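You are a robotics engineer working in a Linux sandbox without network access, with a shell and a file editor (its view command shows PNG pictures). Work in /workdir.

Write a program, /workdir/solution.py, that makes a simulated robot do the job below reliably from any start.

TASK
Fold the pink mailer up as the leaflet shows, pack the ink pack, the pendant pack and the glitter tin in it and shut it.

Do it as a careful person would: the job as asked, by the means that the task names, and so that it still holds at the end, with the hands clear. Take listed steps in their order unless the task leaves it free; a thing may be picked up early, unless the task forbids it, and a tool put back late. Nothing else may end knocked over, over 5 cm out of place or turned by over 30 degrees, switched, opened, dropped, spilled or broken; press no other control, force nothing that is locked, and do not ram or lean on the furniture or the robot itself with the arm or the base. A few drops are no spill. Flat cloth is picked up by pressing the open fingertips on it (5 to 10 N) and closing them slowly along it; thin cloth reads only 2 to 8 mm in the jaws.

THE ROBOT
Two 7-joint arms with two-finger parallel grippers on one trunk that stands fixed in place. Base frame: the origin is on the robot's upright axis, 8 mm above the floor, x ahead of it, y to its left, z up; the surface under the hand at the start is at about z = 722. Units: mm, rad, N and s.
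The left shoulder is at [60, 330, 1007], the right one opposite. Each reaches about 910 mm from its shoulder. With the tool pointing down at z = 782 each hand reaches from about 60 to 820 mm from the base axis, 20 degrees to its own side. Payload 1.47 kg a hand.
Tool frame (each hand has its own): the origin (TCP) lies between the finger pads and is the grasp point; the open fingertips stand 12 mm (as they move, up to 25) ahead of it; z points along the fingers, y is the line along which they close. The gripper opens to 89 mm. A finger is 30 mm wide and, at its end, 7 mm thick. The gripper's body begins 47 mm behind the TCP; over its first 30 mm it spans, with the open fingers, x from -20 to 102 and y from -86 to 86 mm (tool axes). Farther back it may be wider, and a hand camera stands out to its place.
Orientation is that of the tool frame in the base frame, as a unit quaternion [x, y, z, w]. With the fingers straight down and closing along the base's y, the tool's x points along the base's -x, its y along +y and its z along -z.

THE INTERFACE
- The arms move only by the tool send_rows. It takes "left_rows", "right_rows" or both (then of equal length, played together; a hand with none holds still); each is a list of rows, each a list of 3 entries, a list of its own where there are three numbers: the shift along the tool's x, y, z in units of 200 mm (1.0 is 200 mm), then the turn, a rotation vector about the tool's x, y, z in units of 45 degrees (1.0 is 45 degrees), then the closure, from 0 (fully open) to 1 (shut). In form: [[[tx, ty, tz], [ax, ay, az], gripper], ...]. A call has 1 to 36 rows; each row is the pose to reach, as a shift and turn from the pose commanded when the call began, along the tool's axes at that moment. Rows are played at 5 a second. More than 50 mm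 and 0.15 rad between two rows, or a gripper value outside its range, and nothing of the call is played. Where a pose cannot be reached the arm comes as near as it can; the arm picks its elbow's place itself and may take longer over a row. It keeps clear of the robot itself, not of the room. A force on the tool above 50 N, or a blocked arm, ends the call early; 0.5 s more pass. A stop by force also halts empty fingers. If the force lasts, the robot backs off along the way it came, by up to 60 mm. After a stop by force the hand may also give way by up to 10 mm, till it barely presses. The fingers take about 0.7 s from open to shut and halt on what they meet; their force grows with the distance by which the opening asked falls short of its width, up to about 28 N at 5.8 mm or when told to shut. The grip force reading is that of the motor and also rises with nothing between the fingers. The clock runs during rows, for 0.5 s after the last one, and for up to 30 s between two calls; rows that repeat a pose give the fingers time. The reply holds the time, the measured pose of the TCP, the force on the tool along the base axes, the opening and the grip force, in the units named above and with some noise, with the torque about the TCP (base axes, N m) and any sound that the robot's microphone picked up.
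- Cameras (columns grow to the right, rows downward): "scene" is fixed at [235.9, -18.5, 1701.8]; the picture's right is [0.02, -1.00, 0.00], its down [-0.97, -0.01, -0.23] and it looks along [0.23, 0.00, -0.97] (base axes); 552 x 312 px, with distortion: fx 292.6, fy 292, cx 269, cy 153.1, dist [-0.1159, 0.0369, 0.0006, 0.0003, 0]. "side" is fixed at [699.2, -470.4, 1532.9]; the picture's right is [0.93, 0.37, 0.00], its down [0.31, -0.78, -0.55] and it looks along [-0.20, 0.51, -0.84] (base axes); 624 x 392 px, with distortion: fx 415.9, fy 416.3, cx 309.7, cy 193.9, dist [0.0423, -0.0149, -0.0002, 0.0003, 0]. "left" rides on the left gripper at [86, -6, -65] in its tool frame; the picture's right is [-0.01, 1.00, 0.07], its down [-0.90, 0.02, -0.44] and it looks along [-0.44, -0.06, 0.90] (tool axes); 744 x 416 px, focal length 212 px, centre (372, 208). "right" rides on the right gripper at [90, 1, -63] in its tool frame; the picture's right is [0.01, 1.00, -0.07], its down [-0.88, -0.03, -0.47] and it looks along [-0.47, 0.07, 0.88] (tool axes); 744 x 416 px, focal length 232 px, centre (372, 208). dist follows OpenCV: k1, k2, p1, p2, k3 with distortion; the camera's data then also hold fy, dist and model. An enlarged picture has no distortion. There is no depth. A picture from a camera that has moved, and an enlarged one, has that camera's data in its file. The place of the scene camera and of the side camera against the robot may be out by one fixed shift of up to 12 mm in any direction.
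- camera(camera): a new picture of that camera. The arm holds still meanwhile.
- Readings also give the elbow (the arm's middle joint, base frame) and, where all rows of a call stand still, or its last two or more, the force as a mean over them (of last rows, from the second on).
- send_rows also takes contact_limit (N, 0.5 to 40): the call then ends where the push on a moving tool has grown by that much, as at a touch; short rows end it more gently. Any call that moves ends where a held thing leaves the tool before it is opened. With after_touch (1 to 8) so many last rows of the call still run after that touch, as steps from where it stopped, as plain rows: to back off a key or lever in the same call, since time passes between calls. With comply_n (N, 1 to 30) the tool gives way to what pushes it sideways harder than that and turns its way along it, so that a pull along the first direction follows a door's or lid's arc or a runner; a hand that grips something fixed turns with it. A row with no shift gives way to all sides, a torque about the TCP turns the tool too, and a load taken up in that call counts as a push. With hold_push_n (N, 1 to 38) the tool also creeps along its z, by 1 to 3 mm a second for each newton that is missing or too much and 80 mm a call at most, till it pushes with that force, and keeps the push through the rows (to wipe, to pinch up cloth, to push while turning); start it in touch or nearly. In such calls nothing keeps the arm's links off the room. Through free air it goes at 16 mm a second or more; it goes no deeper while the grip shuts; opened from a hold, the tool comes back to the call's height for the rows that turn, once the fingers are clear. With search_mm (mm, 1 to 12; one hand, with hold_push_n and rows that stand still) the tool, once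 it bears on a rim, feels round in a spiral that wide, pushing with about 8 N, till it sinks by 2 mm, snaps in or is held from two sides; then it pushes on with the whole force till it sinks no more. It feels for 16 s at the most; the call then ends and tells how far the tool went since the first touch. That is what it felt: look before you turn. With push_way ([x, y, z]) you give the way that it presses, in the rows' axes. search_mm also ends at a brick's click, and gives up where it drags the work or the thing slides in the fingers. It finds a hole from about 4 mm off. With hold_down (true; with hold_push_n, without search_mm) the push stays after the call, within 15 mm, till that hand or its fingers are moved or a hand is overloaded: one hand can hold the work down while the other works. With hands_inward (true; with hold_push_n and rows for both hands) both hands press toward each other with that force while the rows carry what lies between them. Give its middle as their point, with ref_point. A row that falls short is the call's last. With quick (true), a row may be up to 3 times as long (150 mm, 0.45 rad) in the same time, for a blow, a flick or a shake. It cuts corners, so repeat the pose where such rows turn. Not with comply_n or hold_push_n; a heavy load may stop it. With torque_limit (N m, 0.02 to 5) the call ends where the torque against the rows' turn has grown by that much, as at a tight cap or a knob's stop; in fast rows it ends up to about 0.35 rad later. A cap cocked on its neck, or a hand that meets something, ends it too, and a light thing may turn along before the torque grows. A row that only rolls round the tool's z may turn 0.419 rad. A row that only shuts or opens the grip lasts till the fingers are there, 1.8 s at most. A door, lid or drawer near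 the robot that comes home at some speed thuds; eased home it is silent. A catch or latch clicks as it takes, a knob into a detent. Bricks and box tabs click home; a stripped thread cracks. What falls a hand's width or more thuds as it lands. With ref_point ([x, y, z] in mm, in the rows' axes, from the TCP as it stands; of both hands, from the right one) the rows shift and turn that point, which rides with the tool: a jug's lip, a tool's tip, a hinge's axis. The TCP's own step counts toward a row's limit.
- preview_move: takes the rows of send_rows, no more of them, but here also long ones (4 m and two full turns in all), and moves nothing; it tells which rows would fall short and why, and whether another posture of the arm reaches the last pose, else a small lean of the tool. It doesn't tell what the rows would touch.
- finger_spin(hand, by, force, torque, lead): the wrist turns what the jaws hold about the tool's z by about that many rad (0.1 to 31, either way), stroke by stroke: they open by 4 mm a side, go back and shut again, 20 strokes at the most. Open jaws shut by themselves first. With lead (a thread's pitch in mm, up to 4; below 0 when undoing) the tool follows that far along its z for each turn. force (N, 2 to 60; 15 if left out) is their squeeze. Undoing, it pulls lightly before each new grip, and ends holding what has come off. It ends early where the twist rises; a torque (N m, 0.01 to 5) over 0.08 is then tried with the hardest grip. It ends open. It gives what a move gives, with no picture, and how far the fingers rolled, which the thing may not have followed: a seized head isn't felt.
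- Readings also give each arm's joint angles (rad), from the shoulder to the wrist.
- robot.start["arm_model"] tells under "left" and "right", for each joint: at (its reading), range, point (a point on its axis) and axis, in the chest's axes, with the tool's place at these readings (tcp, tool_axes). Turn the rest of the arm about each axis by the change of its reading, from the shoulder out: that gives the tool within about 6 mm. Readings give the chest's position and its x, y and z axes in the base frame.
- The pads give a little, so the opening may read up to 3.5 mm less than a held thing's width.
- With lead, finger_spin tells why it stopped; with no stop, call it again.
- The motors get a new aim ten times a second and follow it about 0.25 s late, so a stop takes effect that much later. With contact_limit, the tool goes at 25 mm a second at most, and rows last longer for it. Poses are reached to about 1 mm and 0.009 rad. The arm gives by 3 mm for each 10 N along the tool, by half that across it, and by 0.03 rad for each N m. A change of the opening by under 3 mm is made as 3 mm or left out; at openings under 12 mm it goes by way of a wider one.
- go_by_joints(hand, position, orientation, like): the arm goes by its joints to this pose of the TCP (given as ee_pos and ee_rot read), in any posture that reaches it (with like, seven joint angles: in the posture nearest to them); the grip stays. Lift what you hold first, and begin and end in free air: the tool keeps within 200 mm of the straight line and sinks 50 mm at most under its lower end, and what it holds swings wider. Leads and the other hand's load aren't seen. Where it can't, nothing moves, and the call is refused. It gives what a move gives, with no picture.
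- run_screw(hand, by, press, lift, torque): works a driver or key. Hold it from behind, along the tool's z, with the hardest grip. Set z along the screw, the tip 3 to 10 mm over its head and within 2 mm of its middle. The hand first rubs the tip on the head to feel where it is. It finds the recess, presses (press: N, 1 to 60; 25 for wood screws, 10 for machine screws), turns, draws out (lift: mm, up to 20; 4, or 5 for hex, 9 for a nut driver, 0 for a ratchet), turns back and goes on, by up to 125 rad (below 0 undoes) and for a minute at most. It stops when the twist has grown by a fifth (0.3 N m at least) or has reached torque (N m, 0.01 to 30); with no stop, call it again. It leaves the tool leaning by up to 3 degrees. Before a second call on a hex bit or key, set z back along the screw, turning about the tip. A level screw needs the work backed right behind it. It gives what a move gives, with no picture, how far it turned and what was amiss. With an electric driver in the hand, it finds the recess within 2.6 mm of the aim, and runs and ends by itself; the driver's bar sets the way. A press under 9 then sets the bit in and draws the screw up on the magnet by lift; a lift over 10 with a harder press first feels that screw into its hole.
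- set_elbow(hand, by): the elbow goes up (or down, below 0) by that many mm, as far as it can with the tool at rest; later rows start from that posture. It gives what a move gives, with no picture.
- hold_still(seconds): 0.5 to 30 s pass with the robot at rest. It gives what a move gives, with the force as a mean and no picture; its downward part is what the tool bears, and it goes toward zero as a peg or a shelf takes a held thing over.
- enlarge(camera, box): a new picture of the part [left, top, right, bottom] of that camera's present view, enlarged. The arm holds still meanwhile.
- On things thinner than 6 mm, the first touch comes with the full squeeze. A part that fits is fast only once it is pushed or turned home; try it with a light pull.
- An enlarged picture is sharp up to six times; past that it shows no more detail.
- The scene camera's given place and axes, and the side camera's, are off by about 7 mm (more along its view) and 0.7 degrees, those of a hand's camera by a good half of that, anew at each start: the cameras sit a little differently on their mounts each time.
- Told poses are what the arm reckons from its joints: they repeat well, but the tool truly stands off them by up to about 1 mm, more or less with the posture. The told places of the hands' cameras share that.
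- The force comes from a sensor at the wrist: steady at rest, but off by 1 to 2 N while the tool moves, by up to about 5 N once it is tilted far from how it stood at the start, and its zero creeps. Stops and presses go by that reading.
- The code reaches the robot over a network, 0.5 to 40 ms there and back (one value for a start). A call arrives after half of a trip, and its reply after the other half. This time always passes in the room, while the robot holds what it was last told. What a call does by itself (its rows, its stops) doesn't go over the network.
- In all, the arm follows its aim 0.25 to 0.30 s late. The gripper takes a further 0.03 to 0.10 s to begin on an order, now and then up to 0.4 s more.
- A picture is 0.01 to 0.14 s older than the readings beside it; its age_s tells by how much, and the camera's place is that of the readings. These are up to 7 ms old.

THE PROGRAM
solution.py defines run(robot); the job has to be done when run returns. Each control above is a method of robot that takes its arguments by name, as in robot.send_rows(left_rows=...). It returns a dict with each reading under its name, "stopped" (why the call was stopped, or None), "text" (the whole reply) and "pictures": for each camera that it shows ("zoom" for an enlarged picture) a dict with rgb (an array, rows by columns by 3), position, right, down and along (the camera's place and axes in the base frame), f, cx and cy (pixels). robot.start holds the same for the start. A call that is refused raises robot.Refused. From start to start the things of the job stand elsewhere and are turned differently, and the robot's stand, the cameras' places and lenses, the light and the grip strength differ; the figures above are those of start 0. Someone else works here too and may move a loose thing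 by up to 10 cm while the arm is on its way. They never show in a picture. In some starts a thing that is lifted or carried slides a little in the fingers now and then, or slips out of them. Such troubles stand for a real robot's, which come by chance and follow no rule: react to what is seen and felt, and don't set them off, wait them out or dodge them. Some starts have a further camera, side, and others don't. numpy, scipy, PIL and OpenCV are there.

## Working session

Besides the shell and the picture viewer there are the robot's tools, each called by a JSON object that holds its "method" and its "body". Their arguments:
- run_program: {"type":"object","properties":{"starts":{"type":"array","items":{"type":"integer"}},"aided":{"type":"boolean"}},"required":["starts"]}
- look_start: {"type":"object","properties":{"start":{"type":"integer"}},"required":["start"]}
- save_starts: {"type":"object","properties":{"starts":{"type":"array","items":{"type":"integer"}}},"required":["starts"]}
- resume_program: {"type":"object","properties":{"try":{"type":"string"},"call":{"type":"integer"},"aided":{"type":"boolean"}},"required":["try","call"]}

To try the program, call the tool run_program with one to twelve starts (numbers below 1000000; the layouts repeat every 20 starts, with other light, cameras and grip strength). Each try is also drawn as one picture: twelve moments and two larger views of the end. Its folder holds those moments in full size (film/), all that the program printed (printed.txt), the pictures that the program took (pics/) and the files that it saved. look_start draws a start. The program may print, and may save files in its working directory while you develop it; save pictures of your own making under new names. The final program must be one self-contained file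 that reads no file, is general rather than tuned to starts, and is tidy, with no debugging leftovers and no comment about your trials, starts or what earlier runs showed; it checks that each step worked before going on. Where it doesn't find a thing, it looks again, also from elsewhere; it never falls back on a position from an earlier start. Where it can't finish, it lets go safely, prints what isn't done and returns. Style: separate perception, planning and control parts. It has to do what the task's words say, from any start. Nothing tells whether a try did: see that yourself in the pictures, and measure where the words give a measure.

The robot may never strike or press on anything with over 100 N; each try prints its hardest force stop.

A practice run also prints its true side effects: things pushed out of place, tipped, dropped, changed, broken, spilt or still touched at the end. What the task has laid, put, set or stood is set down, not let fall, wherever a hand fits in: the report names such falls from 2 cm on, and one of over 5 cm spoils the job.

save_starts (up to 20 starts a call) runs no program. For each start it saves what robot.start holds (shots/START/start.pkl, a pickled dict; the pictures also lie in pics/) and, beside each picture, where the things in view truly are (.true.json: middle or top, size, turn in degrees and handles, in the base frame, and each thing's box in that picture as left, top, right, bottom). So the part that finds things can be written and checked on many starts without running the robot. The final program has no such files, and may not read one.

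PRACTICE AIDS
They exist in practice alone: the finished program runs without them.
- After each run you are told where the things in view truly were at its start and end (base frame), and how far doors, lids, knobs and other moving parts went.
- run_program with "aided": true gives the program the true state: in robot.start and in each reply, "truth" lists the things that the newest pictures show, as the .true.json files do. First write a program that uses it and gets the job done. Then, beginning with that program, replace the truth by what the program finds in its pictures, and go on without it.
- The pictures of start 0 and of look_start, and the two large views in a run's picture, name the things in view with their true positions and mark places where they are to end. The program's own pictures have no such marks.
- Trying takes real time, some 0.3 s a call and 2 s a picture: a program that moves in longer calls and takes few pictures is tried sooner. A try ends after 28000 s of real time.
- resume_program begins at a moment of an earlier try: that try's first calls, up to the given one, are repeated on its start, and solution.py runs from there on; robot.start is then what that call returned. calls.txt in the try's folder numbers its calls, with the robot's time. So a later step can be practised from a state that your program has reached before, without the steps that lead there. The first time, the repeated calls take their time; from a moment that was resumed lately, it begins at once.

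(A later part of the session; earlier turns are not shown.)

{"method": "run_program", "body": {"starts": [306,307,308,309,310,311,312,313,314,315,316,317]}}

```text
start 306: the program ran to its end; ended at 547 s after 422 calls; force stops 0; side effects: none; picture: runs/063_start306/film.png
truly, at the start (base frame, mm): pink mailer middle [397.0, 66.0, 737.0], turned -90.0 degrees; ink pack middle [738.0, -178.0, 745.0], turned 104.0 degrees; pink mailer inside top [401.0, 66.0, 739.0], turned -90.0 degrees; pendant pack middle [557.0, 277.0, 745.0], turned 175.0 degrees; glitter tin middle [688.0, 272.0, 744.0], turned -73.0 degrees; pink mailer right wall top middle [397.0, -119.0, 737.0], turned to 0.0 degrees (shut 90.0, open 0.0); pink mailer right inner wall middle [397.0, -156.0, 737.0], turned to 0.0 degrees (shut 90.0, open 0.0); pink mailer right outer wall middle [397.0, -82.0, 737.0], turned to 0.0 degrees (shut 90.0, open 0.0); pink mailer right back ear middle [502.0, -77.0, 737.0], turned to 0.0 degrees (shut 90.0, open 0.0); pink mailer right front ear middle [293.0, -77.0, 737.0], turned to -0.0 degrees (shut 90.0, open 0.0); pink mailer right lid wing middle [609.0, -62.0, 737.0], turned to 0.0 degrees (shut 90.0, open 0.0); pink mailer back wall middle [503.0, 66.0, 737.0], turned to -0.0 degrees (shut 90.0, open 0.0); pink mailer left inner wall middle [397.0, 287.0, 737.0], turned to 0.0 degrees (shut 90.0, open 0.0); pink mailer left wall top middle [397.0, 250.0, 737.0], turned to 0.0 degrees (shut 90.0, open 0.0); pink mailer front wall middle [292.0, 66.0, 737.0], turned to 0.0 degrees (shut 90.0, open 0.0); pink mailer lid middle [607.0, 66.0, 737.0], turned to -0.0 degrees (shut 90.0, open 0.0)
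truly, at the end (base frame, mm): pink mailer middle [444.0, 59.0, 737.0], turned -94.0 degrees; ink pack middle [436.0, 23.0, 748.0], turned 176.0 degrees; pink mailer inside top [448.0, 59.0, 739.0], turned -94.0 degrees; pendant pack middle [475.0, 90.0, 748.0], turned 176.0 degrees; glitter tin middle [418.0, 96.0, 747.0], turned 12.0 degrees; pink mailer left wall top middle [452.0, 169.0, 805.0], turned to 93.3 degrees (shut 90.0, open 0.0); pink mailer right wall top middle [435.0, -51.0, 806.0], turned to 88.7 degrees (shut 90.0, open 0.0); pink mailer left outer wall middle [453.0, 172.0, 772.0], turned to 89.6 degrees (shut 90.0, open 0.0); pink mailer left front ear middle [413.0, 172.0, 771.0], turned to 89.6 degrees (shut 90.0, open 0.0); pink mailer left inner wall middle [452.0, 165.0, 772.0], turned to 86.0 degrees (shut 90.0, open 0.0); pink mailer left lid wing middle [451.0, 158.0, 778.0], turned to 96.8 degrees (shut 90.0, open 0.0); pink mailer right front ear middle [396.0, -47.0, 771.0], turned to 89.6 degrees (shut 90.0, open 0.0); pink mailer right outer wall middle [435.0, -54.0, 772.0], turned to 89.6 degrees (shut 90.0, open 0.0); pink mailer right inner wall middle [436.0, -47.0, 772.0], turned to 90.7 degrees (shut 90.0, open 0.0); pink mailer right lid wing middle [436.0, -39.0, 778.0], turned to 98.0 degrees (shut 90.0, open 0.0); pink mailer left back ear middle [491.0, 166.0, 770.0], turned to 89.6 degrees (shut 90.0, open 0.0)
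truly, parts that move: pink mailer right wall top turns from 90 (shut) to 0 (open) degrees: 0 at the start, 0 to 90.4 on the way, 88.7 at the end; pink mailer right inner wall turns from 90 (shut) to 0 (open) degrees: 0 at the start, 0 to 109.5 on the way, 90.7 at the end; pink mailer right outer wall turns from 90 (shut) to 0 (open) degrees: 0 at the start, 0 to 90.4 on the way, 89.6 at the end; pink mailer right back ear turns from 90 (shut) to 0 (open) degrees: 0 at the start, -10.2 to 165.4 on the way, 89.6 at the end; pink mailer right front ear turns from 90 (shut) to 0 (open) degrees: -0 at the start, -12.6 to 172 on the way, 89.6 at the end; pink mailer right lid wing turns from 90 (shut) to 0 (open) degrees: 0 at the start, 0 to 164.8 on the way, 98 at the end; pink mailer back wall turns from 90 (shut) to 0 (open) degrees: -0 at the start, -0 to 142.7 on the way, 91.1 at the end; pink mailer left inner wall turns from 90 (shut) to 0 (open) degrees: 0 at the start, 0 to 107.4 on the way, 86 at the end
The mailer is folded, packed and shut.

start 307: the program ran to its end; ended at 561 s after 424 calls; force stops 0; side effects: none; picture: runs/063_start307/film.png
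truly, at the start (base frame, mm): pink mailer middle [442.0, -100.0, 736.0], turned -92.0 degrees; ink pack middle [680.0, -333.0, 743.0], turned 154.0 degrees; pink mailer inside top [446.0, -101.0, 737.0], turned -92.0 degrees; pendant pack middle [616.0, 115.0, 743.0], turned -86.0 degrees; glitter tin middle [725.0, 161.0, 743.0], turned 100.0 degrees; pink mailer right wall top middle [434.0, -285.0, 736.0], turned to 0.0 degrees (shut 90.0, open 0.0); pink mailer right outer wall middle [435.0, -248.0, 736.0], turned to 0.0 degrees (shut 90.0, open 0.0); pink mailer right inner wall middle [432.0, -322.0, 736.0], turned to 0.0 degrees (shut 90.0, open 0.0); pink mailer right back ear middle [540.0, -247.0, 736.0], turned to 0.0 degrees (shut 90.0, open 0.0); pink mailer right front ear middle [331.0, -238.0, 736.0], turned to -0.0 degrees (shut 90.0, open 0.0); pink mailer left inner wall middle [451.0, 121.0, 736.0], turned to 0.0 degrees (shut 90.0, open 0.0); pink mailer left wall top middle [449.0, 84.0, 736.0], turned to 0.0 degrees (shut 90.0, open 0.0); pink mailer left outer wall middle [448.0, 47.0, 736.0], turned to 0.0 degrees (shut 90.0, open 0.0); pink mailer left back ear middle [552.0, 37.0, 736.0], turned to 0.0 degrees (shut 90.0, open 0.0); pink mailer left front ear middle [344.0, 46.0, 736.0], turned to -0.0 degrees (shut 90.0, open 0.0); pink mailer back wall middle [547.0, -105.0, 736.0], turned to -0.0 degrees (shut 90.0, open 0.0)
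truly, at the end (base frame, mm): pink mailer middle [476.0, -95.0, 736.0], turned -85.0 degrees; ink pack middle [465.0, -131.0, 746.0], turned -177.0 degrees; pink mailer inside top [480.0, -95.0, 737.0], turned -85.0 degrees; pendant pack middle [498.0, -57.0, 746.0], turned -175.0 degrees; glitter tin middle [442.0, -60.0, 746.0], turned -150.0 degrees; pink mailer left wall top middle [466.0, 15.0, 804.0], turned to 88.7 degrees (shut 90.0, open 0.0); pink mailer right wall top middle [486.0, -205.0, 804.0], turned to 91.6 degrees (shut 90.0, open 0.0); pink mailer left outer wall middle [466.0, 18.0, 770.0], turned to 89.6 degrees (shut 90.0, open 0.0); pink mailer left front ear middle [427.0, 11.0, 769.0], turned to 89.6 degrees (shut 90.0, open 0.0); pink mailer right outer wall middle [486.0, -208.0, 770.0], turned to 89.6 degrees (shut 90.0, open 0.0); pink mailer left lid wing middle [466.0, 3.0, 776.0], turned to 97.3 degrees (shut 90.0, open 0.0); pink mailer left inner wall middle [466.0, 11.0, 770.0], turned to 90.7 degrees (shut 90.0, open 0.0); pink mailer right front ear middle [447.0, -208.0, 769.0], turned to 89.6 degrees (shut 90.0, open 0.0); pink mailer right inner wall middle [486.0, -201.0, 770.0], turned to 87.8 degrees (shut 90.0, open 0.0); pink mailer right lid wing middle [484.0, -193.0, 776.0], turned to 96.8 degrees (shut 90.0, open 0.0); pink mailer left back ear middle [504.0, 18.0, 768.0], turned to 89.6 degrees (shut 90.0, open 0.0)
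truly, parts that move: pink mailer right wall top turns from 90 (shut) to 0 (open) degrees: 0 at the start, -0.2 to 91.7 on the way, 91.6 at the end; pink mailer right outer wall turns from 90 (shut) to 0 (open) degrees: 0 at the start, 0 to 90.4 on the way, 89.6 at the end; pink mailer right inner wall turns from 90 (shut) to 0 (open) degrees: 0 at the start, 0 to 108.7 on the way, 87.8 at the end; pink mailer right back ear turns from 90 (shut) to 0 (open) degrees: 0 at the start, -9.6 to 166.3 on the way, 89.6 at the end; pink mailer right front ear turns from 90 (shut) to 0 (open) degrees: -0 at the start, -9.5 to 169.7 on the way, 89.6 at the end; pink mailer left inner wall turns from 90 (shut) to 0 (open) degrees: 0 at the start, 0 to 108.4 on the way, 90.7 at the end; pink mailer left wall top turns from 90 (shut) to 0 (open) degrees: 0 at the start, 0 to 90.4 on the way, 88.7 at the end; pink mailer left outer wall turns from 90 (shut) to 0 (open) degrees: 0 at the start, 0 to 90.4 on the way, 89.6 at the end
The mailer is folded, packed and shut.

start 308: the program ran to its end; ended at 554 s after 412 calls; force stops 0; side effects: none; picture: runs/063_start308/film.png
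truly, at the start (base frame, mm): pink mailer middle [439.0, -40.0, 724.0], turned -75.0 degrees; ink pack middle [662.0, -256.0, 731.0], turned -140.0 degrees; pink mailer inside top [443.0, -39.0, 725.0], turned -75.0 degrees; pendant pack middle [613.0, 269.0, 731.0], turned -39.0 degrees; glitter tin middle [520.0, 209.0, 730.0], turned -141.0 degrees; pink mailer right outer wall middle [477.0, -182.0, 724.0], turned to 0.0 degrees (shut 90.0, open 0.0); pink mailer right wall top middle [486.0, -219.0, 724.0], turned to 0.0 degrees (shut 90.0, open 0.0); pink mailer right inner wall middle [495.0, -254.0, 724.0], turned to 0.0 degrees (shut 90.0, open 0.0); pink mailer right front ear middle [374.0, -204.0, 724.0], turned to -0.0 degrees (shut 90.0, open 0.0); pink mailer right back ear middle [576.0, -151.0, 724.0], turned to 0.0 degrees (shut 90.0, open 0.0); pink mailer left inner wall middle [384.0, 175.0, 724.0], turned to 0.0 degrees (shut 90.0, open 0.0); pink mailer left wall top middle [393.0, 139.0, 724.0], turned to 0.0 degrees (shut 90.0, open 0.0); pink mailer front wall middle [338.0, -66.0, 724.0], turned to 0.0 degrees (shut 90.0, open 0.0); pink mailer left outer wall middle [402.0, 103.0, 724.0], turned to 0.0 degrees (shut 90.0, open 0.0); pink mailer left back ear middle [505.0, 124.0, 724.0], turned to 0.0 degrees (shut 90.0, open 0.0); pink mailer back wall middle [542.0, -13.0, 724.0], turned to -0.0 degrees (shut 90.0, open 0.0)
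truly, at the end (base frame, mm): pink mailer middle [473.0, -29.0, 724.0], turned -86.0 degrees; ink pack middle [471.0, -63.0, 734.0], turned -177.0 degrees; pink mailer inside top [477.0, -28.0, 725.0], turned -86.0 degrees; pendant pack middle [499.0, 9.0, 734.0], turned 4.0 degrees; glitter tin middle [439.0, 7.0, 733.0], turned -107.0 degrees; pink mailer right wall top middle [480.0, -139.0, 792.0], turned to 90.4 degrees (shut 90.0, open 0.0); pink mailer left wall top middle [465.0, 81.0, 792.0], turned to 88.1 degrees (shut 90.0, open 0.0); pink mailer right outer wall middle [480.0, -142.0, 758.0], turned to 89.6 degrees (shut 90.0, open 0.0); pink mailer right front ear middle [440.0, -141.0, 757.0], turned to 89.6 degrees (shut 90.0, open 0.0); pink mailer left outer wall middle [465.0, 85.0, 758.0], turned to 89.6 degrees (shut 90.0, open 0.0); pink mailer left front ear middle [426.0, 79.0, 757.0], turned to 89.6 degrees (shut 90.0, open 0.0); pink mailer right inner wall middle [480.0, -135.0, 758.0], turned to 88.9 degrees (shut 90.0, open 0.0); pink mailer right lid wing middle [478.0, -126.0, 764.0], turned to 99.4 degrees (shut 90.0, open 0.0); pink mailer left inner wall middle [465.0, 77.0, 758.0], turned to 91.3 degrees (shut 90.0, open 0.0); pink mailer left lid wing middle [465.0, 68.0, 764.0], turned to 100.2 degrees (shut 90.0, open 0.0); pink mailer right back ear middle [518.0, -136.0, 756.0], turned to 89.6 degrees (shut 90.0, open 0.0)
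truly, parts that move: pink mailer right outer wall turns from 90 (shut) to 0 (open) degrees: 0 at the start, -0.1 to 90.4 on the way, 89.6 at the end; pink mailer right wall top turns from 90 (shut) to 0 (open) degrees: 0 at the start, -0.2 to 90.5 on the way, 90.4 at the end; pink mailer right inner wall turns from 90 (shut) to 0 (open) degrees: 0 at the start, 0 to 106.2 on the way, 88.9 at the end; pink mailer right front ear turns from 90 (shut) to 0 (open) degrees: -0 at the start, -10.6 to 169.3 on the way, 89.6 at the end; pink mailer right back ear turns from 90 (shut) to 0 (open) degrees: 0 at the start, -10 to 166.9 on the way, 89.6 at the end; pink mailer left inner wall turns from 90 (shut) to 0 (open) degrees: 0 at the start, 0 to 108.9 on the way, 91.3 at the end; pink mailer left wall top turns from 90 (shut) to 0 (open) degrees: 0 at the start, 0 to 89.2 on the way, 88.1 at the end; pink mailer front wall turns from 90 (shut) to 0 (open) degrees: 0 at the start, 0 to 140.9 on the way, 89.2 at the end
The mailer is folded, packed and shut.

start 309: the program ran to its end; ended at 573 s after 435 calls; force stops 0; side effects: none; picture: runs/063_start309/film.png
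truly, at the start (base frame, mm): pink mailer middle [450.0, 20.0, 732.0], turned -99.0 degrees; ink pack middle [539.0, -237.0, 739.0], turned -137.0 degrees; pink mailer inside top [454.0, 19.0, 734.0], turned -99.0 degrees; pendant pack middle [704.0, 254.0, 740.0], turned -129.0 degrees; glitter tin middle [634.0, 284.0, 739.0], turned 88.0 degrees; pink mailer right front ear middle [325.0, -105.0, 732.0], turned to -0.0 degrees (shut 90.0, open 0.0); pink mailer right outer wall middle [427.0, -126.0, 732.0], turned to 0.0 degrees (shut 90.0, open 0.0); pink mailer right wall top middle [421.0, -163.0, 732.0], turned to 0.0 degrees (shut 90.0, open 0.0); pink mailer right inner wall middle [416.0, -199.0, 732.0], turned to 0.0 degrees (shut 90.0, open 0.0); pink mailer front wall middle [346.0, 36.0, 732.0], turned to 0.0 degrees (shut 90.0, open 0.0); pink mailer left front ear middle [370.0, 177.0, 732.0], turned to -0.0 degrees (shut 90.0, open 0.0); pink mailer left inner wall middle [485.0, 239.0, 732.0], turned to 0.0 degrees (shut 90.0, open 0.0); pink mailer left wall top middle [479.0, 202.0, 732.0], turned to 0.0 degrees (shut 90.0, open 0.0); pink mailer right back ear middle [531.0, -137.0, 732.0], turned to 0.0 degrees (shut 90.0, open 0.0); pink mailer left outer wall middle [473.0, 165.0, 732.0], turned to 0.0 degrees (shut 90.0, open 0.0); pink mailer back wall middle [555.0, 3.0, 732.0], turned to -0.0 degrees (shut 90.0, open 0.0)
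truly, at the end (base frame, mm): pink mailer middle [472.0, 17.0, 732.0], turned -93.0 degrees; ink pack middle [465.0, -19.0, 742.0], turned 178.0 degrees; pink mailer inside top [476.0, 17.0, 734.0], turned -93.0 degrees; pendant pack middle [502.0, 50.0, 743.0], turned -93.0 degrees; glitter tin middle [444.0, 54.0, 742.0], turned 100.0 degrees; pink mailer left wall top middle [478.0, 127.0, 800.0], turned to 91.1 degrees (shut 90.0, open 0.0); pink mailer right wall top middle [466.0, -93.0, 801.0], turned to 88.4 degrees (shut 90.0, open 0.0); pink mailer left outer wall middle [478.0, 130.0, 767.0], turned to 89.6 degrees (shut 90.0, open 0.0); pink mailer left front ear middle [439.0, 129.0, 766.0], turned to 89.6 degrees (shut 90.0, open 0.0); pink mailer left inner wall middle [478.0, 123.0, 767.0], turned to 88.3 degrees (shut 90.0, open 0.0); pink mailer left lid wing middle [477.0, 116.0, 772.0], turned to 96.5 degrees (shut 90.0, open 0.0); pink mailer right outer wall middle [466.0, -97.0, 767.0], turned to 89.6 degrees (shut 90.0, open 0.0); pink mailer right front ear middle [427.0, -91.0, 766.0], turned to 89.6 degrees (shut 90.0, open 0.0); pink mailer right inner wall middle [466.0, -89.0, 767.0], turned to 91.0 degrees (shut 90.0, open 0.0); pink mailer right lid wing middle [466.0, -81.0, 773.0], turned to 98.4 degrees (shut 90.0, open 0.0); pink mailer left back ear middle [517.0, 125.0, 765.0], turned to 89.6 degrees (shut 90.0, open 0.0)
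truly, parts that move: pink mailer right front ear turns from 90 (shut) to 0 (open) degrees: -0 at the start, -12.3 to 169.9 on the way, 89.6 at the end; pink mailer right outer wall turns from 90 (shut) to 0 (open) degrees: 0 at the start, 0 to 90.4 on the way, 89.6 at the end; pink mailer right wall top turns from 90 (shut) to 0 (open) degrees: 0 at the start, 0 to 88.8 on the way, 88.4 at the end; pink mailer right inner wall turns from 90 (shut) to 0 (open) degrees: 0 at the start, 0 to 107.9 on the way, 91 at the end; pink mailer front wall turns from 90 (shut) to 0 (open) degrees: 0 at the start, 0 to 141.8 on the way, 89.2 at the end; pink mailer left front ear turns from 90 (shut) to 0 (open) degrees: -0 at the start, -12.3 to 168.3 on the way, 89.6 at the end; pink mailer left inner wall turns from 90 (shut) to 0 (open) degrees: 0 at the start, 0 to 109.2 on the way, 88.3 at the end; pink mailer left wall top turns from 90 (shut) to 0 (open) degrees: 0 at the start, -0.2 to 92.2 on the way, 91.1 at the end
The mailer is folded, packed and shut.

start 310: the program ran to its end; ended at 557 s after 413 calls; force stops 0; side effects: none; picture: runs/063_start310/film.png
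truly, at the start (base frame, mm): pink mailer middle [432.0, 64.0, 738.0], turned -104.0 degrees; ink pack middle [494.0, -280.0, 745.0], turned 108.0 degrees; pink mailer inside top [436.0, 63.0, 740.0], turned -104.0 degrees; pendant pack middle [617.0, 237.0, 745.0], turned 105.0 degrees; glitter tin middle [691.0, 230.0, 745.0], turned 14.0 degrees; pink mailer left wall top middle [476.0, 243.0, 738.0], turned to 0.0 degrees (shut 90.0, open 0.0); pink mailer left outer wall middle [467.0, 207.0, 738.0], turned to 0.0 degrees (shut 90.0, open 0.0); pink mailer left inner wall middle [485.0, 279.0, 738.0], turned to 0.0 degrees (shut 90.0, open 0.0); pink mailer right back ear middle [499.0, -99.0, 738.0], turned to 0.0 degrees (shut 90.0, open 0.0); pink mailer right outer wall middle [396.0, -79.0, 738.0], turned to 0.0 degrees (shut 90.0, open 0.0); pink mailer left front ear middle [365.0, 227.0, 738.0], turned to -0.0 degrees (shut 90.0, open 0.0); pink mailer right wall top middle [387.0, -116.0, 738.0], turned to 0.0 degrees (shut 90.0, open 0.0); pink mailer right inner wall middle [378.0, -151.0, 738.0], turned to 0.0 degrees (shut 90.0, open 0.0); pink mailer left back ear middle [567.0, 177.0, 738.0], turned to 0.0 degrees (shut 90.0, open 0.0); pink mailer right lid wing middle [606.0, -111.0, 738.0], turned to 0.0 degrees (shut 90.0, open 0.0); pink mailer back wall middle [534.0, 38.0, 738.0], turned to -0.0 degrees (shut 90.0, open 0.0)
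truly, at the end (base frame, mm): pink mailer middle [471.0, 49.0, 738.0], turned -94.0 degrees; ink pack middle [464.0, 12.0, 748.0], turned 176.0 degrees; pink mailer inside top [475.0, 49.0, 740.0], turned -94.0 degrees; pendant pack middle [504.0, 80.0, 748.0], turned 176.0 degrees; glitter tin middle [447.0, 89.0, 748.0], turned 25.0 degrees; pink mailer right wall top middle [463.0, -61.0, 806.0], turned to 88.2 degrees (shut 90.0, open 0.0); pink mailer left wall top middle [480.0, 159.0, 806.0], turned to 90.8 degrees (shut 90.0, open 0.0); pink mailer right outer wall middle [463.0, -64.0, 772.0], turned to 89.6 degrees (shut 90.0, open 0.0); pink mailer left outer wall middle [480.0, 163.0, 772.0], turned to 89.6 degrees (shut 90.0, open 0.0); pink mailer right front ear middle [424.0, -57.0, 771.0], turned to 89.6 degrees (shut 90.0, open 0.0); pink mailer left front ear middle [440.0, 162.0, 771.0], turned to 89.6 degrees (shut 90.0, open 0.0); pink mailer right inner wall middle [463.0, -57.0, 773.0], turned to 91.2 degrees (shut 90.0, open 0.0); pink mailer right lid wing middle [463.0, -49.0, 778.0], turned to 98.4 degrees (shut 90.0, open 0.0); pink mailer left inner wall middle [480.0, 155.0, 773.0], turned to 88.6 degrees (shut 90.0, open 0.0); pink mailer left lid wing middle [478.0, 148.0, 778.0], turned to 97.5 degrees (shut 90.0, open 0.0); pink mailer left back ear middle [518.0, 156.0, 770.0], turned to 89.6 degrees (shut 90.0, open 0.0)
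truly, parts that move: pink mailer left wall top turns from 90 (shut) to 0 (open) degrees: 0 at the start, -0.2 to 90.9 on the way, 90.8 at the end; pink mailer left outer wall turns from 90 (shut) to 0 (open) degrees: 0 at the start, 0 to 90.4 on the way, 89.6 at the end; pink mailer left inner wall turns from 90 (shut) to 0 (open) degrees: 0 at the start, 0 to 106.3 on the way, 88.6 at the end; pink mailer right back ear turns from 90 (shut) to 0 (open) degrees: 0 at the start, -9.7 to 164.3 on the way, 89.6 at the end; pink mailer right outer wall turns from 90 (shut) to 0 (open) degrees: 0 at the start, 0 to 90.4 on the way, 89.6 at the end; pink mailer left front ear turns from 90 (shut) to 0 (open) degrees: -0 at the start, -9.9 to 169.9 on the way, 89.6 at the end; pink mailer right wall top turns from 90 (shut) to 0 (open) degrees: 0 at the start, 0 to 89.4 on the way, 88.2 at the end; pink mailer right inner wall turns from 90 (shut) to 0 (open) degrees: 0 at the start, 0 to 109 on the way, 91.2 at the end
The mailer is folded, packed and shut.

start 311: the program ran to its end; ended at 562 s after 425 calls; force stops 0; side effects: none; picture: runs/063_start311/film.png
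truly, at the start (base frame, mm): pink mailer middle [370.0, 21.0, 723.0], turned -93.0 degrees; ink pack middle [719.0, -190.0, 730.0], turned 85.0 degrees; pink mailer inside top [374.0, 21.0, 724.0], turned -93.0 degrees; pendant pack middle [710.0, 154.0, 729.0], turned 166.0 degrees; glitter tin middle [582.0, 200.0, 730.0], turned -140.0 degrees; pink mailer left back ear middle [480.0, 159.0, 723.0], turned to 0.0 degrees (shut 90.0, open 0.0); pink mailer right back ear middle [467.0, -126.0, 723.0], turned to 0.0 degrees (shut 90.0, open 0.0); pink mailer left wall top middle [378.0, 206.0, 723.0], turned to 0.0 degrees (shut 90.0, open 0.0); pink mailer left outer wall middle [376.0, 168.0, 723.0], turned to 0.0 degrees (shut 90.0, open 0.0); pink mailer left inner wall middle [379.0, 242.0, 723.0], turned to 0.0 degrees (shut 90.0, open 0.0); pink mailer right inner wall middle [360.0, -201.0, 723.0], turned to 0.0 degrees (shut 90.0, open 0.0); pink mailer right wall top middle [361.0, -164.0, 723.0], turned to 0.0 degrees (shut 90.0, open 0.0); pink mailer left lid wing middle [586.0, 139.0, 723.0], turned to 0.0 degrees (shut 90.0, open 0.0); pink mailer right outer wall middle [363.0, -127.0, 723.0], turned to 0.0 degrees (shut 90.0, open 0.0); pink mailer right lid wing middle [575.0, -116.0, 723.0], turned to 0.0 degrees (shut 90.0, open 0.0); pink mailer back wall middle [475.0, 16.0, 723.0], turned to -0.0 degrees (shut 90.0, open 0.0)
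truly, at the end (base frame, mm): pink mailer middle [440.0, 6.0, 723.0], turned -93.0 degrees; ink pack middle [433.0, -31.0, 733.0], turned -4.0 degrees; pink mailer inside top [444.0, 6.0, 724.0], turned -93.0 degrees; pendant pack middle [470.0, 38.0, 732.0], turned 87.0 degrees; glitter tin middle [413.0, 43.0, 733.0], turned -83.0 degrees; pink mailer left wall top middle [447.0, 116.0, 791.0], turned to 92.0 degrees (shut 90.0, open 0.0); pink mailer right wall top middle [433.0, -104.0, 791.0], turned to 90.1 degrees (shut 90.0, open 0.0); pink mailer left outer wall middle [447.0, 120.0, 757.0], turned to 89.6 degrees (shut 90.0, open 0.0); pink mailer left front ear middle [407.0, 118.0, 756.0], turned to 89.6 degrees (shut 90.0, open 0.0); pink mailer left inner wall middle [446.0, 112.0, 757.0], turned to 87.4 degrees (shut 90.0, open 0.0); pink mailer left lid wing middle [445.0, 105.0, 763.0], turned to 97.1 degrees (shut 90.0, open 0.0); pink mailer right outer wall middle [433.0, -107.0, 757.0], turned to 89.6 degrees (shut 90.0, open 0.0); pink mailer right front ear middle [394.0, -101.0, 756.0], turned to 89.6 degrees (shut 90.0, open 0.0); pink mailer left back ear middle [485.0, 114.0, 755.0], turned to 89.6 degrees (shut 90.0, open 0.0); pink mailer right inner wall middle [434.0, -100.0, 757.0], turned to 89.3 degrees (shut 90.0, open 0.0); pink mailer right lid wing middle [433.0, -91.0, 763.0], turned to 101.0 degrees (shut 90.0, open 0.0)
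truly, parts that move: pink mailer left back ear turns from 90 (shut) to 0 (open) degrees: 0 at the start, -9.9 to 165.3 on the way, 89.6 at the end; pink mailer right back ear turns from 90 (shut) to 0 (open) degrees: 0 at the start, -9.9 to 164.8 on the way, 89.6 at the end; pink mailer left wall top turns from 90 (shut) to 0 (open) degrees: 0 at the start, -0.2 to 92 on the way, 92 at the end; pink mailer left outer wall turns from 90 (shut) to 0 (open) degrees: 0 at the start, -0.1 to 90.4 on the way, 89.6 at the end; pink mailer left inner wall turns from 90 (shut) to 0 (open) degrees: 0 at the start, 0 to 109.1 on the way, 87.4 at the end; pink mailer right inner wall turns from 90 (shut) to 0 (open) degrees: 0 at the start, 0 to 109.2 on the way, 89.3 at the end; pink mailer right wall top turns from 90 (shut) to 0 (open) degrees: 0 at the start, 0 to 92.4 on the way, 90.1 at the end; pink mailer left lid wing turns from 90 (shut) to 0 (open) degrees: 0 at the start, -10.6 to 167.1 on the way, 97.1 at the end
The mailer is folded, packed and shut.

start 312: the program ran to its end; ended at 573 s after 431 calls; force stops 0; side effects: none; picture: runs/063_start312/film.png
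truly, at the start (base frame, mm): pink mailer middle [407.0, 116.0, 737.0], turned -109.0 degrees; ink pack middle [611.0, -226.0, 744.0], turned 167.0 degrees; pink mailer inside top [411.0, 114.0, 738.0], turned -109.0 degrees; pendant pack middle [766.0, 129.0, 744.0], turned -89.0 degrees; glitter tin middle [607.0, 272.0, 743.0], turned -94.0 degrees; pink mailer right back ear middle [458.0, -53.0, 737.0], turned to 0.0 degrees (shut 90.0, open 0.0); pink mailer right inner wall middle [334.0, -94.0, 737.0], turned to 0.0 degrees (shut 90.0, open 0.0); pink mailer right wall top middle [346.0, -59.0, 737.0], turned to 0.0 degrees (shut 90.0, open 0.0); pink mailer right lid wing middle [564.0, -75.0, 737.0], turned to 0.0 degrees (shut 90.0, open 0.0); pink mailer right outer wall middle [358.0, -24.0, 737.0], turned to 0.0 degrees (shut 90.0, open 0.0); pink mailer left inner wall middle [481.0, 325.0, 737.0], turned to 0.0 degrees (shut 90.0, open 0.0); pink mailer left wall top middle [469.0, 290.0, 737.0], turned to 0.0 degrees (shut 90.0, open 0.0); pink mailer back wall middle [507.0, 80.0, 737.0], turned to -0.0 degrees (shut 90.0, open 0.0); pink mailer left outer wall middle [456.0, 255.0, 737.0], turned to 0.0 degrees (shut 90.0, open 0.0); pink mailer right front ear middle [262.0, 16.0, 737.0], turned to -0.0 degrees (shut 90.0, open 0.0); pink mailer lid middle [605.0, 46.0, 737.0], turned to -0.0 degrees (shut 90.0, open 0.0)
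truly, at the end (base frame, mm): pink mailer middle [447.0, 96.0, 737.0], turned -94.0 degrees; ink pack middle [438.0, 59.0, 747.0], turned 176.0 degrees; pink mailer inside top [451.0, 95.0, 738.0], turned -94.0 degrees; pendant pack middle [476.0, 127.0, 747.0], turned -93.0 degrees; glitter tin middle [420.0, 132.0, 746.0], turned -22.0 degrees; pink mailer right wall top middle [440.0, -14.0, 805.0], turned to 88.0 degrees (shut 90.0, open 0.0); pink mailer left wall top middle [454.0, 206.0, 805.0], turned to 91.8 degrees (shut 90.0, open 0.0); pink mailer right outer wall middle [440.0, -18.0, 771.0], turned to 89.6 degrees (shut 90.0, open 0.0); pink mailer right front ear middle [400.0, -12.0, 770.0], turned to 89.6 degrees (shut 90.0, open 0.0); pink mailer left outer wall middle [454.0, 209.0, 771.0], turned to 89.6 degrees (shut 90.0, open 0.0); pink mailer right lid wing middle [440.0, -3.0, 777.0], turned to 96.5 degrees (shut 90.0, open 0.0); pink mailer right inner wall middle [440.0, -10.0, 771.0], turned to 91.4 degrees (shut 90.0, open 0.0); pink mailer left front ear middle [414.0, 208.0, 770.0], turned to 89.6 degrees (shut 90.0, open 0.0); pink mailer left inner wall middle [454.0, 202.0, 771.0], turned to 87.6 degrees (shut 90.0, open 0.0); pink mailer left lid wing middle [452.0, 194.0, 777.0], turned to 97.4 degrees (shut 90.0, open 0.0); pink mailer right back ear middle [478.0, -17.0, 769.0], turned to 89.6 degrees (shut 90.0, open 0.0)
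truly, parts that move: pink mailer right back ear turns from 90 (shut) to 0 (open) degrees: 0 at the start, -10.6 to 162.6 on the way, 89.6 at the end; pink mailer right inner wall turns from 90 (shut) to 0 (open) degrees: 0 at the start, 0 to 105.1 on the way, 91.4 at the end; pink mailer right wall top turns from 90 (shut) to 0 (open) degrees: 0 at the start, 0 to 88.7 on the way, 88 at the end; pink mailer right lid wing turns from 90 (shut) to 0 (open) degrees: 0 at the start, 0 to 166.1 on the way, 96.5 at the end; pink mailer right outer wall turns from 90 (shut) to 0 (open) degrees: 0 at the start, 0 to 90.4 on the way, 89.6 at the end; pink mailer left inner wall turns from 90 (shut) to 0 (open) degrees: 0 at the start, 0 to 108.4 on the way, 87.6 at the end; pink mailer left wall top turns from 90 (shut) to 0 (open) degrees: 0 at the start, -0.2 to 97.3 on the way, 91.8 at the end; pink mailer back wall turns from 90 (shut) to 0 (open) degrees: -0 at the start, -0 to 142.9 on the way, 91.1 at the end
The mailer is folded, packed and shut.

start 313: the program ran to its end; ended at 553 s after 417 calls; force stops 0; side effects: none; picture: runs/063_start313/film.png
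truly, at the start (base frame, mm): pink mailer middle [475.0, -31.0, 737.0], turned -79.0 degrees; ink pack middle [670.0, -209.0, 744.0], turned -164.0 degrees; pink mailer inside top [479.0, -30.0, 738.0], turned -79.0 degrees; pendant pack middle [688.0, 220.0, 744.0], turned -32.0 degrees; glitter tin middle [581.0, 197.0, 743.0], turned -97.0 degrees; pink mailer left inner wall middle [435.0, 187.0, 737.0], turned to 0.0 degrees (shut 90.0, open 0.0); pink mailer left wall top middle [441.0, 151.0, 737.0], turned to 0.0 degrees (shut 90.0, open 0.0); pink mailer left outer wall middle [448.0, 114.0, 737.0], turned to 0.0 degrees (shut 90.0, open 0.0); pink mailer right front ear middle [399.0, -190.0, 737.0], turned to -0.0 degrees (shut 90.0, open 0.0); pink mailer right outer wall middle [502.0, -176.0, 737.0], turned to 0.0 degrees (shut 90.0, open 0.0); pink mailer right wall top middle [509.0, -213.0, 737.0], turned to 0.0 degrees (shut 90.0, open 0.0); pink mailer left front ear middle [347.0, 90.0, 737.0], turned to -0.0 degrees (shut 90.0, open 0.0); pink mailer right inner wall middle [516.0, -249.0, 737.0], turned to 0.0 degrees (shut 90.0, open 0.0); pink mailer left back ear middle [552.0, 128.0, 737.0], turned to 0.0 degrees (shut 90.0, open 0.0); pink mailer front wall middle [372.0, -51.0, 737.0], turned to 0.0 degrees (shut 90.0, open 0.0); pink mailer right back ear middle [604.0, -152.0, 737.0], turned to 0.0 degrees (shut 90.0, open 0.0)
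truly, at the end (base frame, mm): pink mailer middle [473.0, -30.0, 737.0], turned -86.0 degrees; ink pack middle [471.0, -66.0, 747.0], turned -176.0 degrees; pink mailer inside top [477.0, -30.0, 738.0], turned -86.0 degrees; pendant pack middle [500.0, 7.0, 747.0], turned 4.0 degrees; glitter tin middle [442.0, 5.0, 746.0], turned -64.0 degrees; pink mailer right wall top middle [480.0, -140.0, 805.0], turned to 89.2 degrees (shut 90.0, open 0.0); pink mailer left wall top middle [466.0, 80.0, 805.0], turned to 88.1 degrees (shut 90.0, open 0.0); pink mailer right outer wall middle [480.0, -143.0, 771.0], turned to 89.6 degrees (shut 90.0, open 0.0); pink mailer right front ear middle [440.0, -143.0, 770.0], turned to 89.6 degrees (shut 90.0, open 0.0); pink mailer right inner wall middle [479.0, -136.0, 771.0], turned to 90.2 degrees (shut 90.0, open 0.0); pink mailer right lid wing middle [478.0, -128.0, 777.0], turned to 98.4 degrees (shut 90.0, open 0.0); pink mailer left outer wall middle [466.0, 83.0, 771.0], turned to 89.6 degrees (shut 90.0, open 0.0); pink mailer left front ear middle [427.0, 77.0, 770.0], turned to 89.6 degrees (shut 90.0, open 0.0); pink mailer right back ear middle [518.0, -138.0, 769.0], turned to 89.6 degrees (shut 90.0, open 0.0); pink mailer left inner wall middle [466.0, 76.0, 772.0], turned to 91.3 degrees (shut 90.0, open 0.0); pink mailer left lid wing middle [466.0, 68.0, 777.0], turned to 97.9 degrees (shut 90.0, open 0.0)
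truly, parts that move: pink mailer left inner wall turns from 90 (shut) to 0 (open) degrees: 0 at the start, 0 to 110 on the way, 91.3 at the end; pink mailer left wall top turns from 90 (shut) to 0 (open) degrees: 0 at the start, 0 to 90.4 on the way, 88.1 at the end; pink mailer left outer wall turns from 90 (shut) to 0 (open) degrees: 0 at the start, 0 to 90.4 on the way, 89.6 at the end; pink mailer right front ear turns from 90 (shut) to 0 (open) degrees: -0 at the start, -9.8 to 170.7 on the way, 89.6 at the end; pink mailer right outer wall turns from 90 (shut) to 0 (open) degrees: 0 at the start, -0.1 to 90.4 on the way, 89.6 at the end; pink mailer right wall top turns from 90 (shut) to 0 (open) degrees: 0 at the start, -0.2 to 94.9 on the way, 89.2 at the end; pink mailer left front ear turns from 90 (shut) to 0 (open) degrees: -0 at the start, -9.8 to 171.9 on the way, 89.6 at the end; pink mailer right inner wall turns from 90 (shut) to 0 (open) degrees: 0 at the start, 0 to 109.1 on the way, 90.2 at the end
The mailer is folded, packed and shut.

start 314: the program ran to its end; ended at 566 s after 425 calls; force stops 0; side effects: none; picture: runs/063_start314/film.png
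truly, at the start (base frame, mm): pink mailer middle [390.0, 30.0, 728.0], turned -95.0 degrees; ink pack middle [608.0, -218.0, 735.0], turned -51.0 degrees; pink mailer inside top [394.0, 30.0, 729.0], turned -95.0 degrees; pendant pack middle [758.0, 180.0, 734.0], turned 107.0 degrees; glitter tin middle [527.0, 275.0, 735.0], turned -102.0 degrees; pink mailer right back ear middle [480.0, -121.0, 728.0], turned to 0.0 degrees (shut 90.0, open 0.0); pink mailer left inner wall middle [410.0, 251.0, 728.0], turned to 0.0 degrees (shut 90.0, open 0.0); pink mailer right outer wall middle [376.0, -117.0, 728.0], turned to 0.0 degrees (shut 90.0, open 0.0); pink mailer right wall top middle [372.0, -154.0, 728.0], turned to 0.0 degrees (shut 90.0, open 0.0); pink mailer left wall top middle [407.0, 214.0, 728.0], turned to 0.0 degrees (shut 90.0, open 0.0); pink mailer right inner wall middle [369.0, -191.0, 728.0], turned to 0.0 degrees (shut 90.0, open 0.0); pink mailer left outer wall middle [403.0, 177.0, 728.0], turned to 0.0 degrees (shut 90.0, open 0.0); pink mailer left back ear middle [507.0, 162.0, 728.0], turned to 0.0 degrees (shut 90.0, open 0.0); pink mailer right lid wing middle [588.0, -117.0, 728.0], turned to 0.0 degrees (shut 90.0, open 0.0); pink mailer back wall middle [495.0, 20.0, 728.0], turned to -0.0 degrees (shut 90.0, open 0.0); pink mailer right front ear middle [273.0, -102.0, 728.0], turned to -0.0 degrees (shut 90.0, open 0.0)
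truly, at the end (base frame, mm): pink mailer middle [438.0, 19.0, 728.0], turned -94.0 degrees; ink pack middle [431.0, -18.0, 738.0], turned -4.0 degrees; pink mailer inside top [442.0, 18.0, 729.0], turned -94.0 degrees; pendant pack middle [468.0, 49.0, 737.0], turned 176.0 degrees; glitter tin middle [410.0, 57.0, 738.0], turned -61.0 degrees; pink mailer left wall top middle [446.0, 129.0, 796.0], turned to 90.9 degrees (shut 90.0, open 0.0); pink mailer right wall top middle [430.0, -91.0, 796.0], turned to 89.3 degrees (shut 90.0, open 0.0); pink mailer left outer wall middle [446.0, 132.0, 762.0], turned to 89.6 degrees (shut 90.0, open 0.0); pink mailer right outer wall middle [430.0, -95.0, 762.0], turned to 89.6 degrees (shut 90.0, open 0.0); pink mailer right front ear middle [391.0, -88.0, 761.0], turned to 89.6 degrees (shut 90.0, open 0.0); pink mailer left front ear middle [407.0, 131.0, 761.0], turned to 89.6 degrees (shut 90.0, open 0.0); pink mailer left inner wall middle [446.0, 125.0, 762.0], turned to 88.4 degrees (shut 90.0, open 0.0); pink mailer left lid wing middle [445.0, 116.0, 768.0], turned to 99.2 degrees (shut 90.0, open 0.0); pink mailer right inner wall middle [430.0, -87.0, 762.0], turned to 90.1 degrees (shut 90.0, open 0.0); pink mailer right lid wing middle [430.0, -78.0, 768.0], turned to 100.8 degrees (shut 90.0, open 0.0); pink mailer left back ear middle [484.0, 126.0, 760.0], turned to 89.6 degrees (shut 90.0, open 0.0)
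truly, parts that move: pink mailer right back ear turns from 90 (shut) to 0 (open) degrees: 0 at the start, -10 to 161.1 on the way, 89.6 at the end; pink mailer left inner wall turns from 90 (shut) to 0 (open) degrees: 0 at the start, 0 to 104.6 on the way, 88.4 at the end; pink mailer right outer wall turns from 90 (shut) to 0 (open) degrees: 0 at the start, 0 to 90.4 on the way, 89.6 at the end; pink mailer right wall top turns from 90 (shut) to 0 (open) degrees: 0 at the start, 0 to 91.4 on the way, 89.3 at the end; pink mailer left wall top turns from 90 (shut) to 0 (open) degrees: 0 at the start, -0.2 to 91.9 on the way, 90.9 at the end; pink mailer right inner wall turns from 90 (shut) to 0 (open) degrees: 0 at the start, 0 to 108.9 on the way, 90.1 at the end; pink mailer left outer wall turns from 90 (shut) to 0 (open) degrees: 0 at the start, 0 to 90.4 on the way, 89.6 at the end; pink mailer left back ear turns from 90 (shut) to 0 (open) degrees: 0 at the start, -10 to 165.5 on the way, 89.6 at the end
The mailer is folded, packed and shut.

start 315: the program ran to its end; ended at 580 s after 432 calls; force stops 0; side effects: none; picture: runs/063_start315/film.png
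truly, at the start (base frame, mm): pink mailer middle [459.0, -84.0, 725.0], turned -69.0 degrees; ink pack middle [740.0, -228.0, 732.0], turned 148.0 degrees; pink mailer inside top [463.0, -83.0, 726.0], turned -69.0 degrees; pendant pack middle [733.0, 229.0, 732.0], turned 35.0 degrees; glitter tin middle [501.0, 207.0, 731.0], turned 138.0 degrees; pink mailer right front ear middle [414.0, -255.0, 725.0], turned to -0.0 degrees (shut 90.0, open 0.0); pink mailer front wall middle [361.0, -123.0, 725.0], turned to 0.0 degrees (shut 90.0, open 0.0); pink mailer right outer wall middle [513.0, -222.0, 725.0], turned to 0.0 degrees (shut 90.0, open 0.0); pink mailer right wall top middle [526.0, -256.0, 725.0], turned to 0.0 degrees (shut 90.0, open 0.0); pink mailer right inner wall middle [540.0, -291.0, 725.0], turned to 0.0 degrees (shut 90.0, open 0.0); pink mailer right back ear middle [608.0, -179.0, 725.0], turned to 0.0 degrees (shut 90.0, open 0.0); pink mailer back wall middle [557.0, -46.0, 725.0], turned to -0.0 degrees (shut 90.0, open 0.0); pink mailer left inner wall middle [378.0, 122.0, 725.0], turned to 0.0 degrees (shut 90.0, open 0.0); pink mailer left wall top middle [392.0, 88.0, 725.0], turned to 0.0 degrees (shut 90.0, open 0.0); pink mailer left front ear middle [310.0, 10.0, 725.0], turned to -0.0 degrees (shut 90.0, open 0.0); pink mailer left back ear middle [504.0, 86.0, 725.0], turned to 0.0 degrees (shut 90.0, open 0.0)
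truly, at the end (base frame, mm): pink mailer middle [463.0, -78.0, 725.0], turned -85.0 degrees; ink pack middle [461.0, -112.0, 735.0], turned -175.0 degrees; pink mailer inside top [467.0, -78.0, 726.0], turned -85.0 degrees; pendant pack middle [488.0, -40.0, 735.0], turned 94.0 degrees; glitter tin middle [430.0, -42.0, 734.0], turned 174.0 degrees; pink mailer right wall top middle [472.0, -188.0, 793.0], turned to 92.2 degrees (shut 90.0, open 0.0); pink mailer left wall top middle [454.0, 32.0, 793.0], turned to 87.6 degrees (shut 90.0, open 0.0); pink mailer right outer wall middle [472.0, -191.0, 759.0], turned to 89.6 degrees (shut 90.0, open 0.0); pink mailer right front ear middle [433.0, -191.0, 758.0], turned to 89.6 degrees (shut 90.0, open 0.0); pink mailer left outer wall middle [454.0, 35.0, 759.0], turned to 89.6 degrees (shut 90.0, open 0.0); pink mailer left front ear middle [415.0, 29.0, 758.0], turned to 89.6 degrees (shut 90.0, open 0.0); pink mailer right inner wall middle [472.0, -184.0, 759.0], turned to 87.2 degrees (shut 90.0, open 0.0); pink mailer right lid wing middle [470.0, -176.0, 765.0], turned to 98.3 degrees (shut 90.0, open 0.0); pink mailer left inner wall middle [455.0, 28.0, 760.0], turned to 91.8 degrees (shut 90.0, open 0.0); pink mailer left lid wing middle [455.0, 20.0, 765.0], turned to 98.2 degrees (shut 90.0, open 0.0); pink mailer right back ear middle [510.0, -185.0, 757.0], turned to 89.6 degrees (shut 90.0, open 0.0)
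truly, parts that move: pink mailer right front ear turns from 90 (shut) to 0 (open) degrees: -0 at the start, -6.4 to 170.3 on the way, 89.6 at the end; pink mailer front wall turns from 90 (shut) to 0 (open) degrees: 0 at the start, 0 to 138.6 on the way, 89.2 at the end; pink mailer right outer wall turns from 90 (shut) to 0 (open) degrees: 0 at the start, 0 to 90.4 on the way, 89.6 at the end; pink mailer right wall top turns from 90 (shut) to 0 (open) degrees: 0 at the start, -0.2 to 95.6 on the way, 92.2 at the end; pink mailer right inner wall turns from 90 (shut) to 0 (open) degrees: 0 at the start, 0 to 106.2 on the way, 87.2 at the end; pink mailer right back ear turns from 90 (shut) to 0 (open) degrees: 0 at the start, -11.1 to 162.9 on the way, 89.6 at the end; pink mailer back wall turns from 90 (shut) to 0 (open) degrees: -0 at the start, -0 to 143.2 on the way, 91.1 at the end; pink mailer left inner wall turns from 90 (shut) to 0 (open) degrees: 0 at the start, 0 to 106.3 on the way, 91.8 at the end
The mailer is folded, packed and shut.

start 316: the program ran to its end; ended at 573 s after 426 calls; force stops 0; side effects: none; picture: runs/063_start316/film.png
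truly, at the start (base frame, mm): pink mailer middle [356.0, -7.0, 725.0], turned -91.0 degrees; ink pack middle [666.0, -235.0, 732.0], turned -160.0 degrees; pink mailer inside top [360.0, -7.0, 726.0], turned -91.0 degrees; pendant pack middle [704.0, 206.0, 732.0], turned 21.0 degrees; glitter tin middle [727.0, 114.0, 731.0], turned 80.0 degrees; pink mailer left lid wing middle [569.0, 116.0, 725.0], turned to 0.0 degrees (shut 90.0, open 0.0); pink mailer left back ear middle [463.0, 133.0, 725.0], turned to 0.0 degrees (shut 90.0, open 0.0); pink mailer right back ear middle [457.0, -152.0, 725.0], turned to 0.0 degrees (shut 90.0, open 0.0); pink mailer right lid wing middle [564.0, -139.0, 725.0], turned to 0.0 degrees (shut 90.0, open 0.0); pink mailer right inner wall middle [351.0, -229.0, 725.0], turned to 0.0 degrees (shut 90.0, open 0.0); pink mailer right wall top middle [352.0, -192.0, 725.0], turned to 0.0 degrees (shut 90.0, open 0.0); pink mailer right outer wall middle [353.0, -155.0, 725.0], turned to 0.0 degrees (shut 90.0, open 0.0); hardener bottle middle [661.0, -455.0, 799.0], turned -148.0 degrees; pink mailer lid middle [565.0, -11.0, 725.0], turned to -0.0 degrees (shut 90.0, open 0.0); pink mailer left wall top middle [359.0, 178.0, 725.0], turned to 0.0 degrees (shut 90.0, open 0.0); pink mailer left inner wall middle [360.0, 214.0, 725.0], turned to 0.0 degrees (shut 90.0, open 0.0)
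truly, at the end (base frame, mm): pink mailer middle [413.0, -18.0, 725.0], turned -95.0 degrees; ink pack middle [406.0, -55.0, 735.0], turned 175.0 degrees; pink mailer inside top [417.0, -19.0, 726.0], turned -95.0 degrees; pendant pack middle [443.0, 14.0, 735.0], turned 86.0 degrees; glitter tin middle [386.0, 20.0, 734.0], turned -178.0 degrees; pink mailer left wall top middle [422.0, 92.0, 793.0], turned to 92.9 degrees (shut 90.0, open 0.0); pink mailer right wall top middle [404.0, -128.0, 793.0], turned to 89.0 degrees (shut 90.0, open 0.0); pink mailer left outer wall middle [422.0, 95.0, 759.0], turned to 89.6 degrees (shut 90.0, open 0.0); pink mailer right outer wall middle [404.0, -131.0, 759.0], turned to 89.6 degrees (shut 90.0, open 0.0); pink mailer right front ear middle [365.0, -125.0, 758.0], turned to 89.6 degrees (shut 90.0, open 0.0); pink mailer left front ear middle [383.0, 95.0, 758.0], turned to 89.6 degrees (shut 90.0, open 0.0); pink mailer left inner wall middle [422.0, 88.0, 759.0], turned to 86.5 degrees (shut 90.0, open 0.0); pink mailer left lid wing middle [420.0, 80.0, 765.0], turned to 97.4 degrees (shut 90.0, open 0.0); pink mailer right lid wing middle [404.0, -117.0, 765.0], turned to 97.0 degrees (shut 90.0, open 0.0); pink mailer right inner wall middle [404.0, -124.0, 760.0], turned to 90.4 degrees (shut 90.0, open 0.0); pink mailer left back ear middle [460.0, 88.0, 757.0], turned to 89.6 degrees (shut 90.0, open 0.0)
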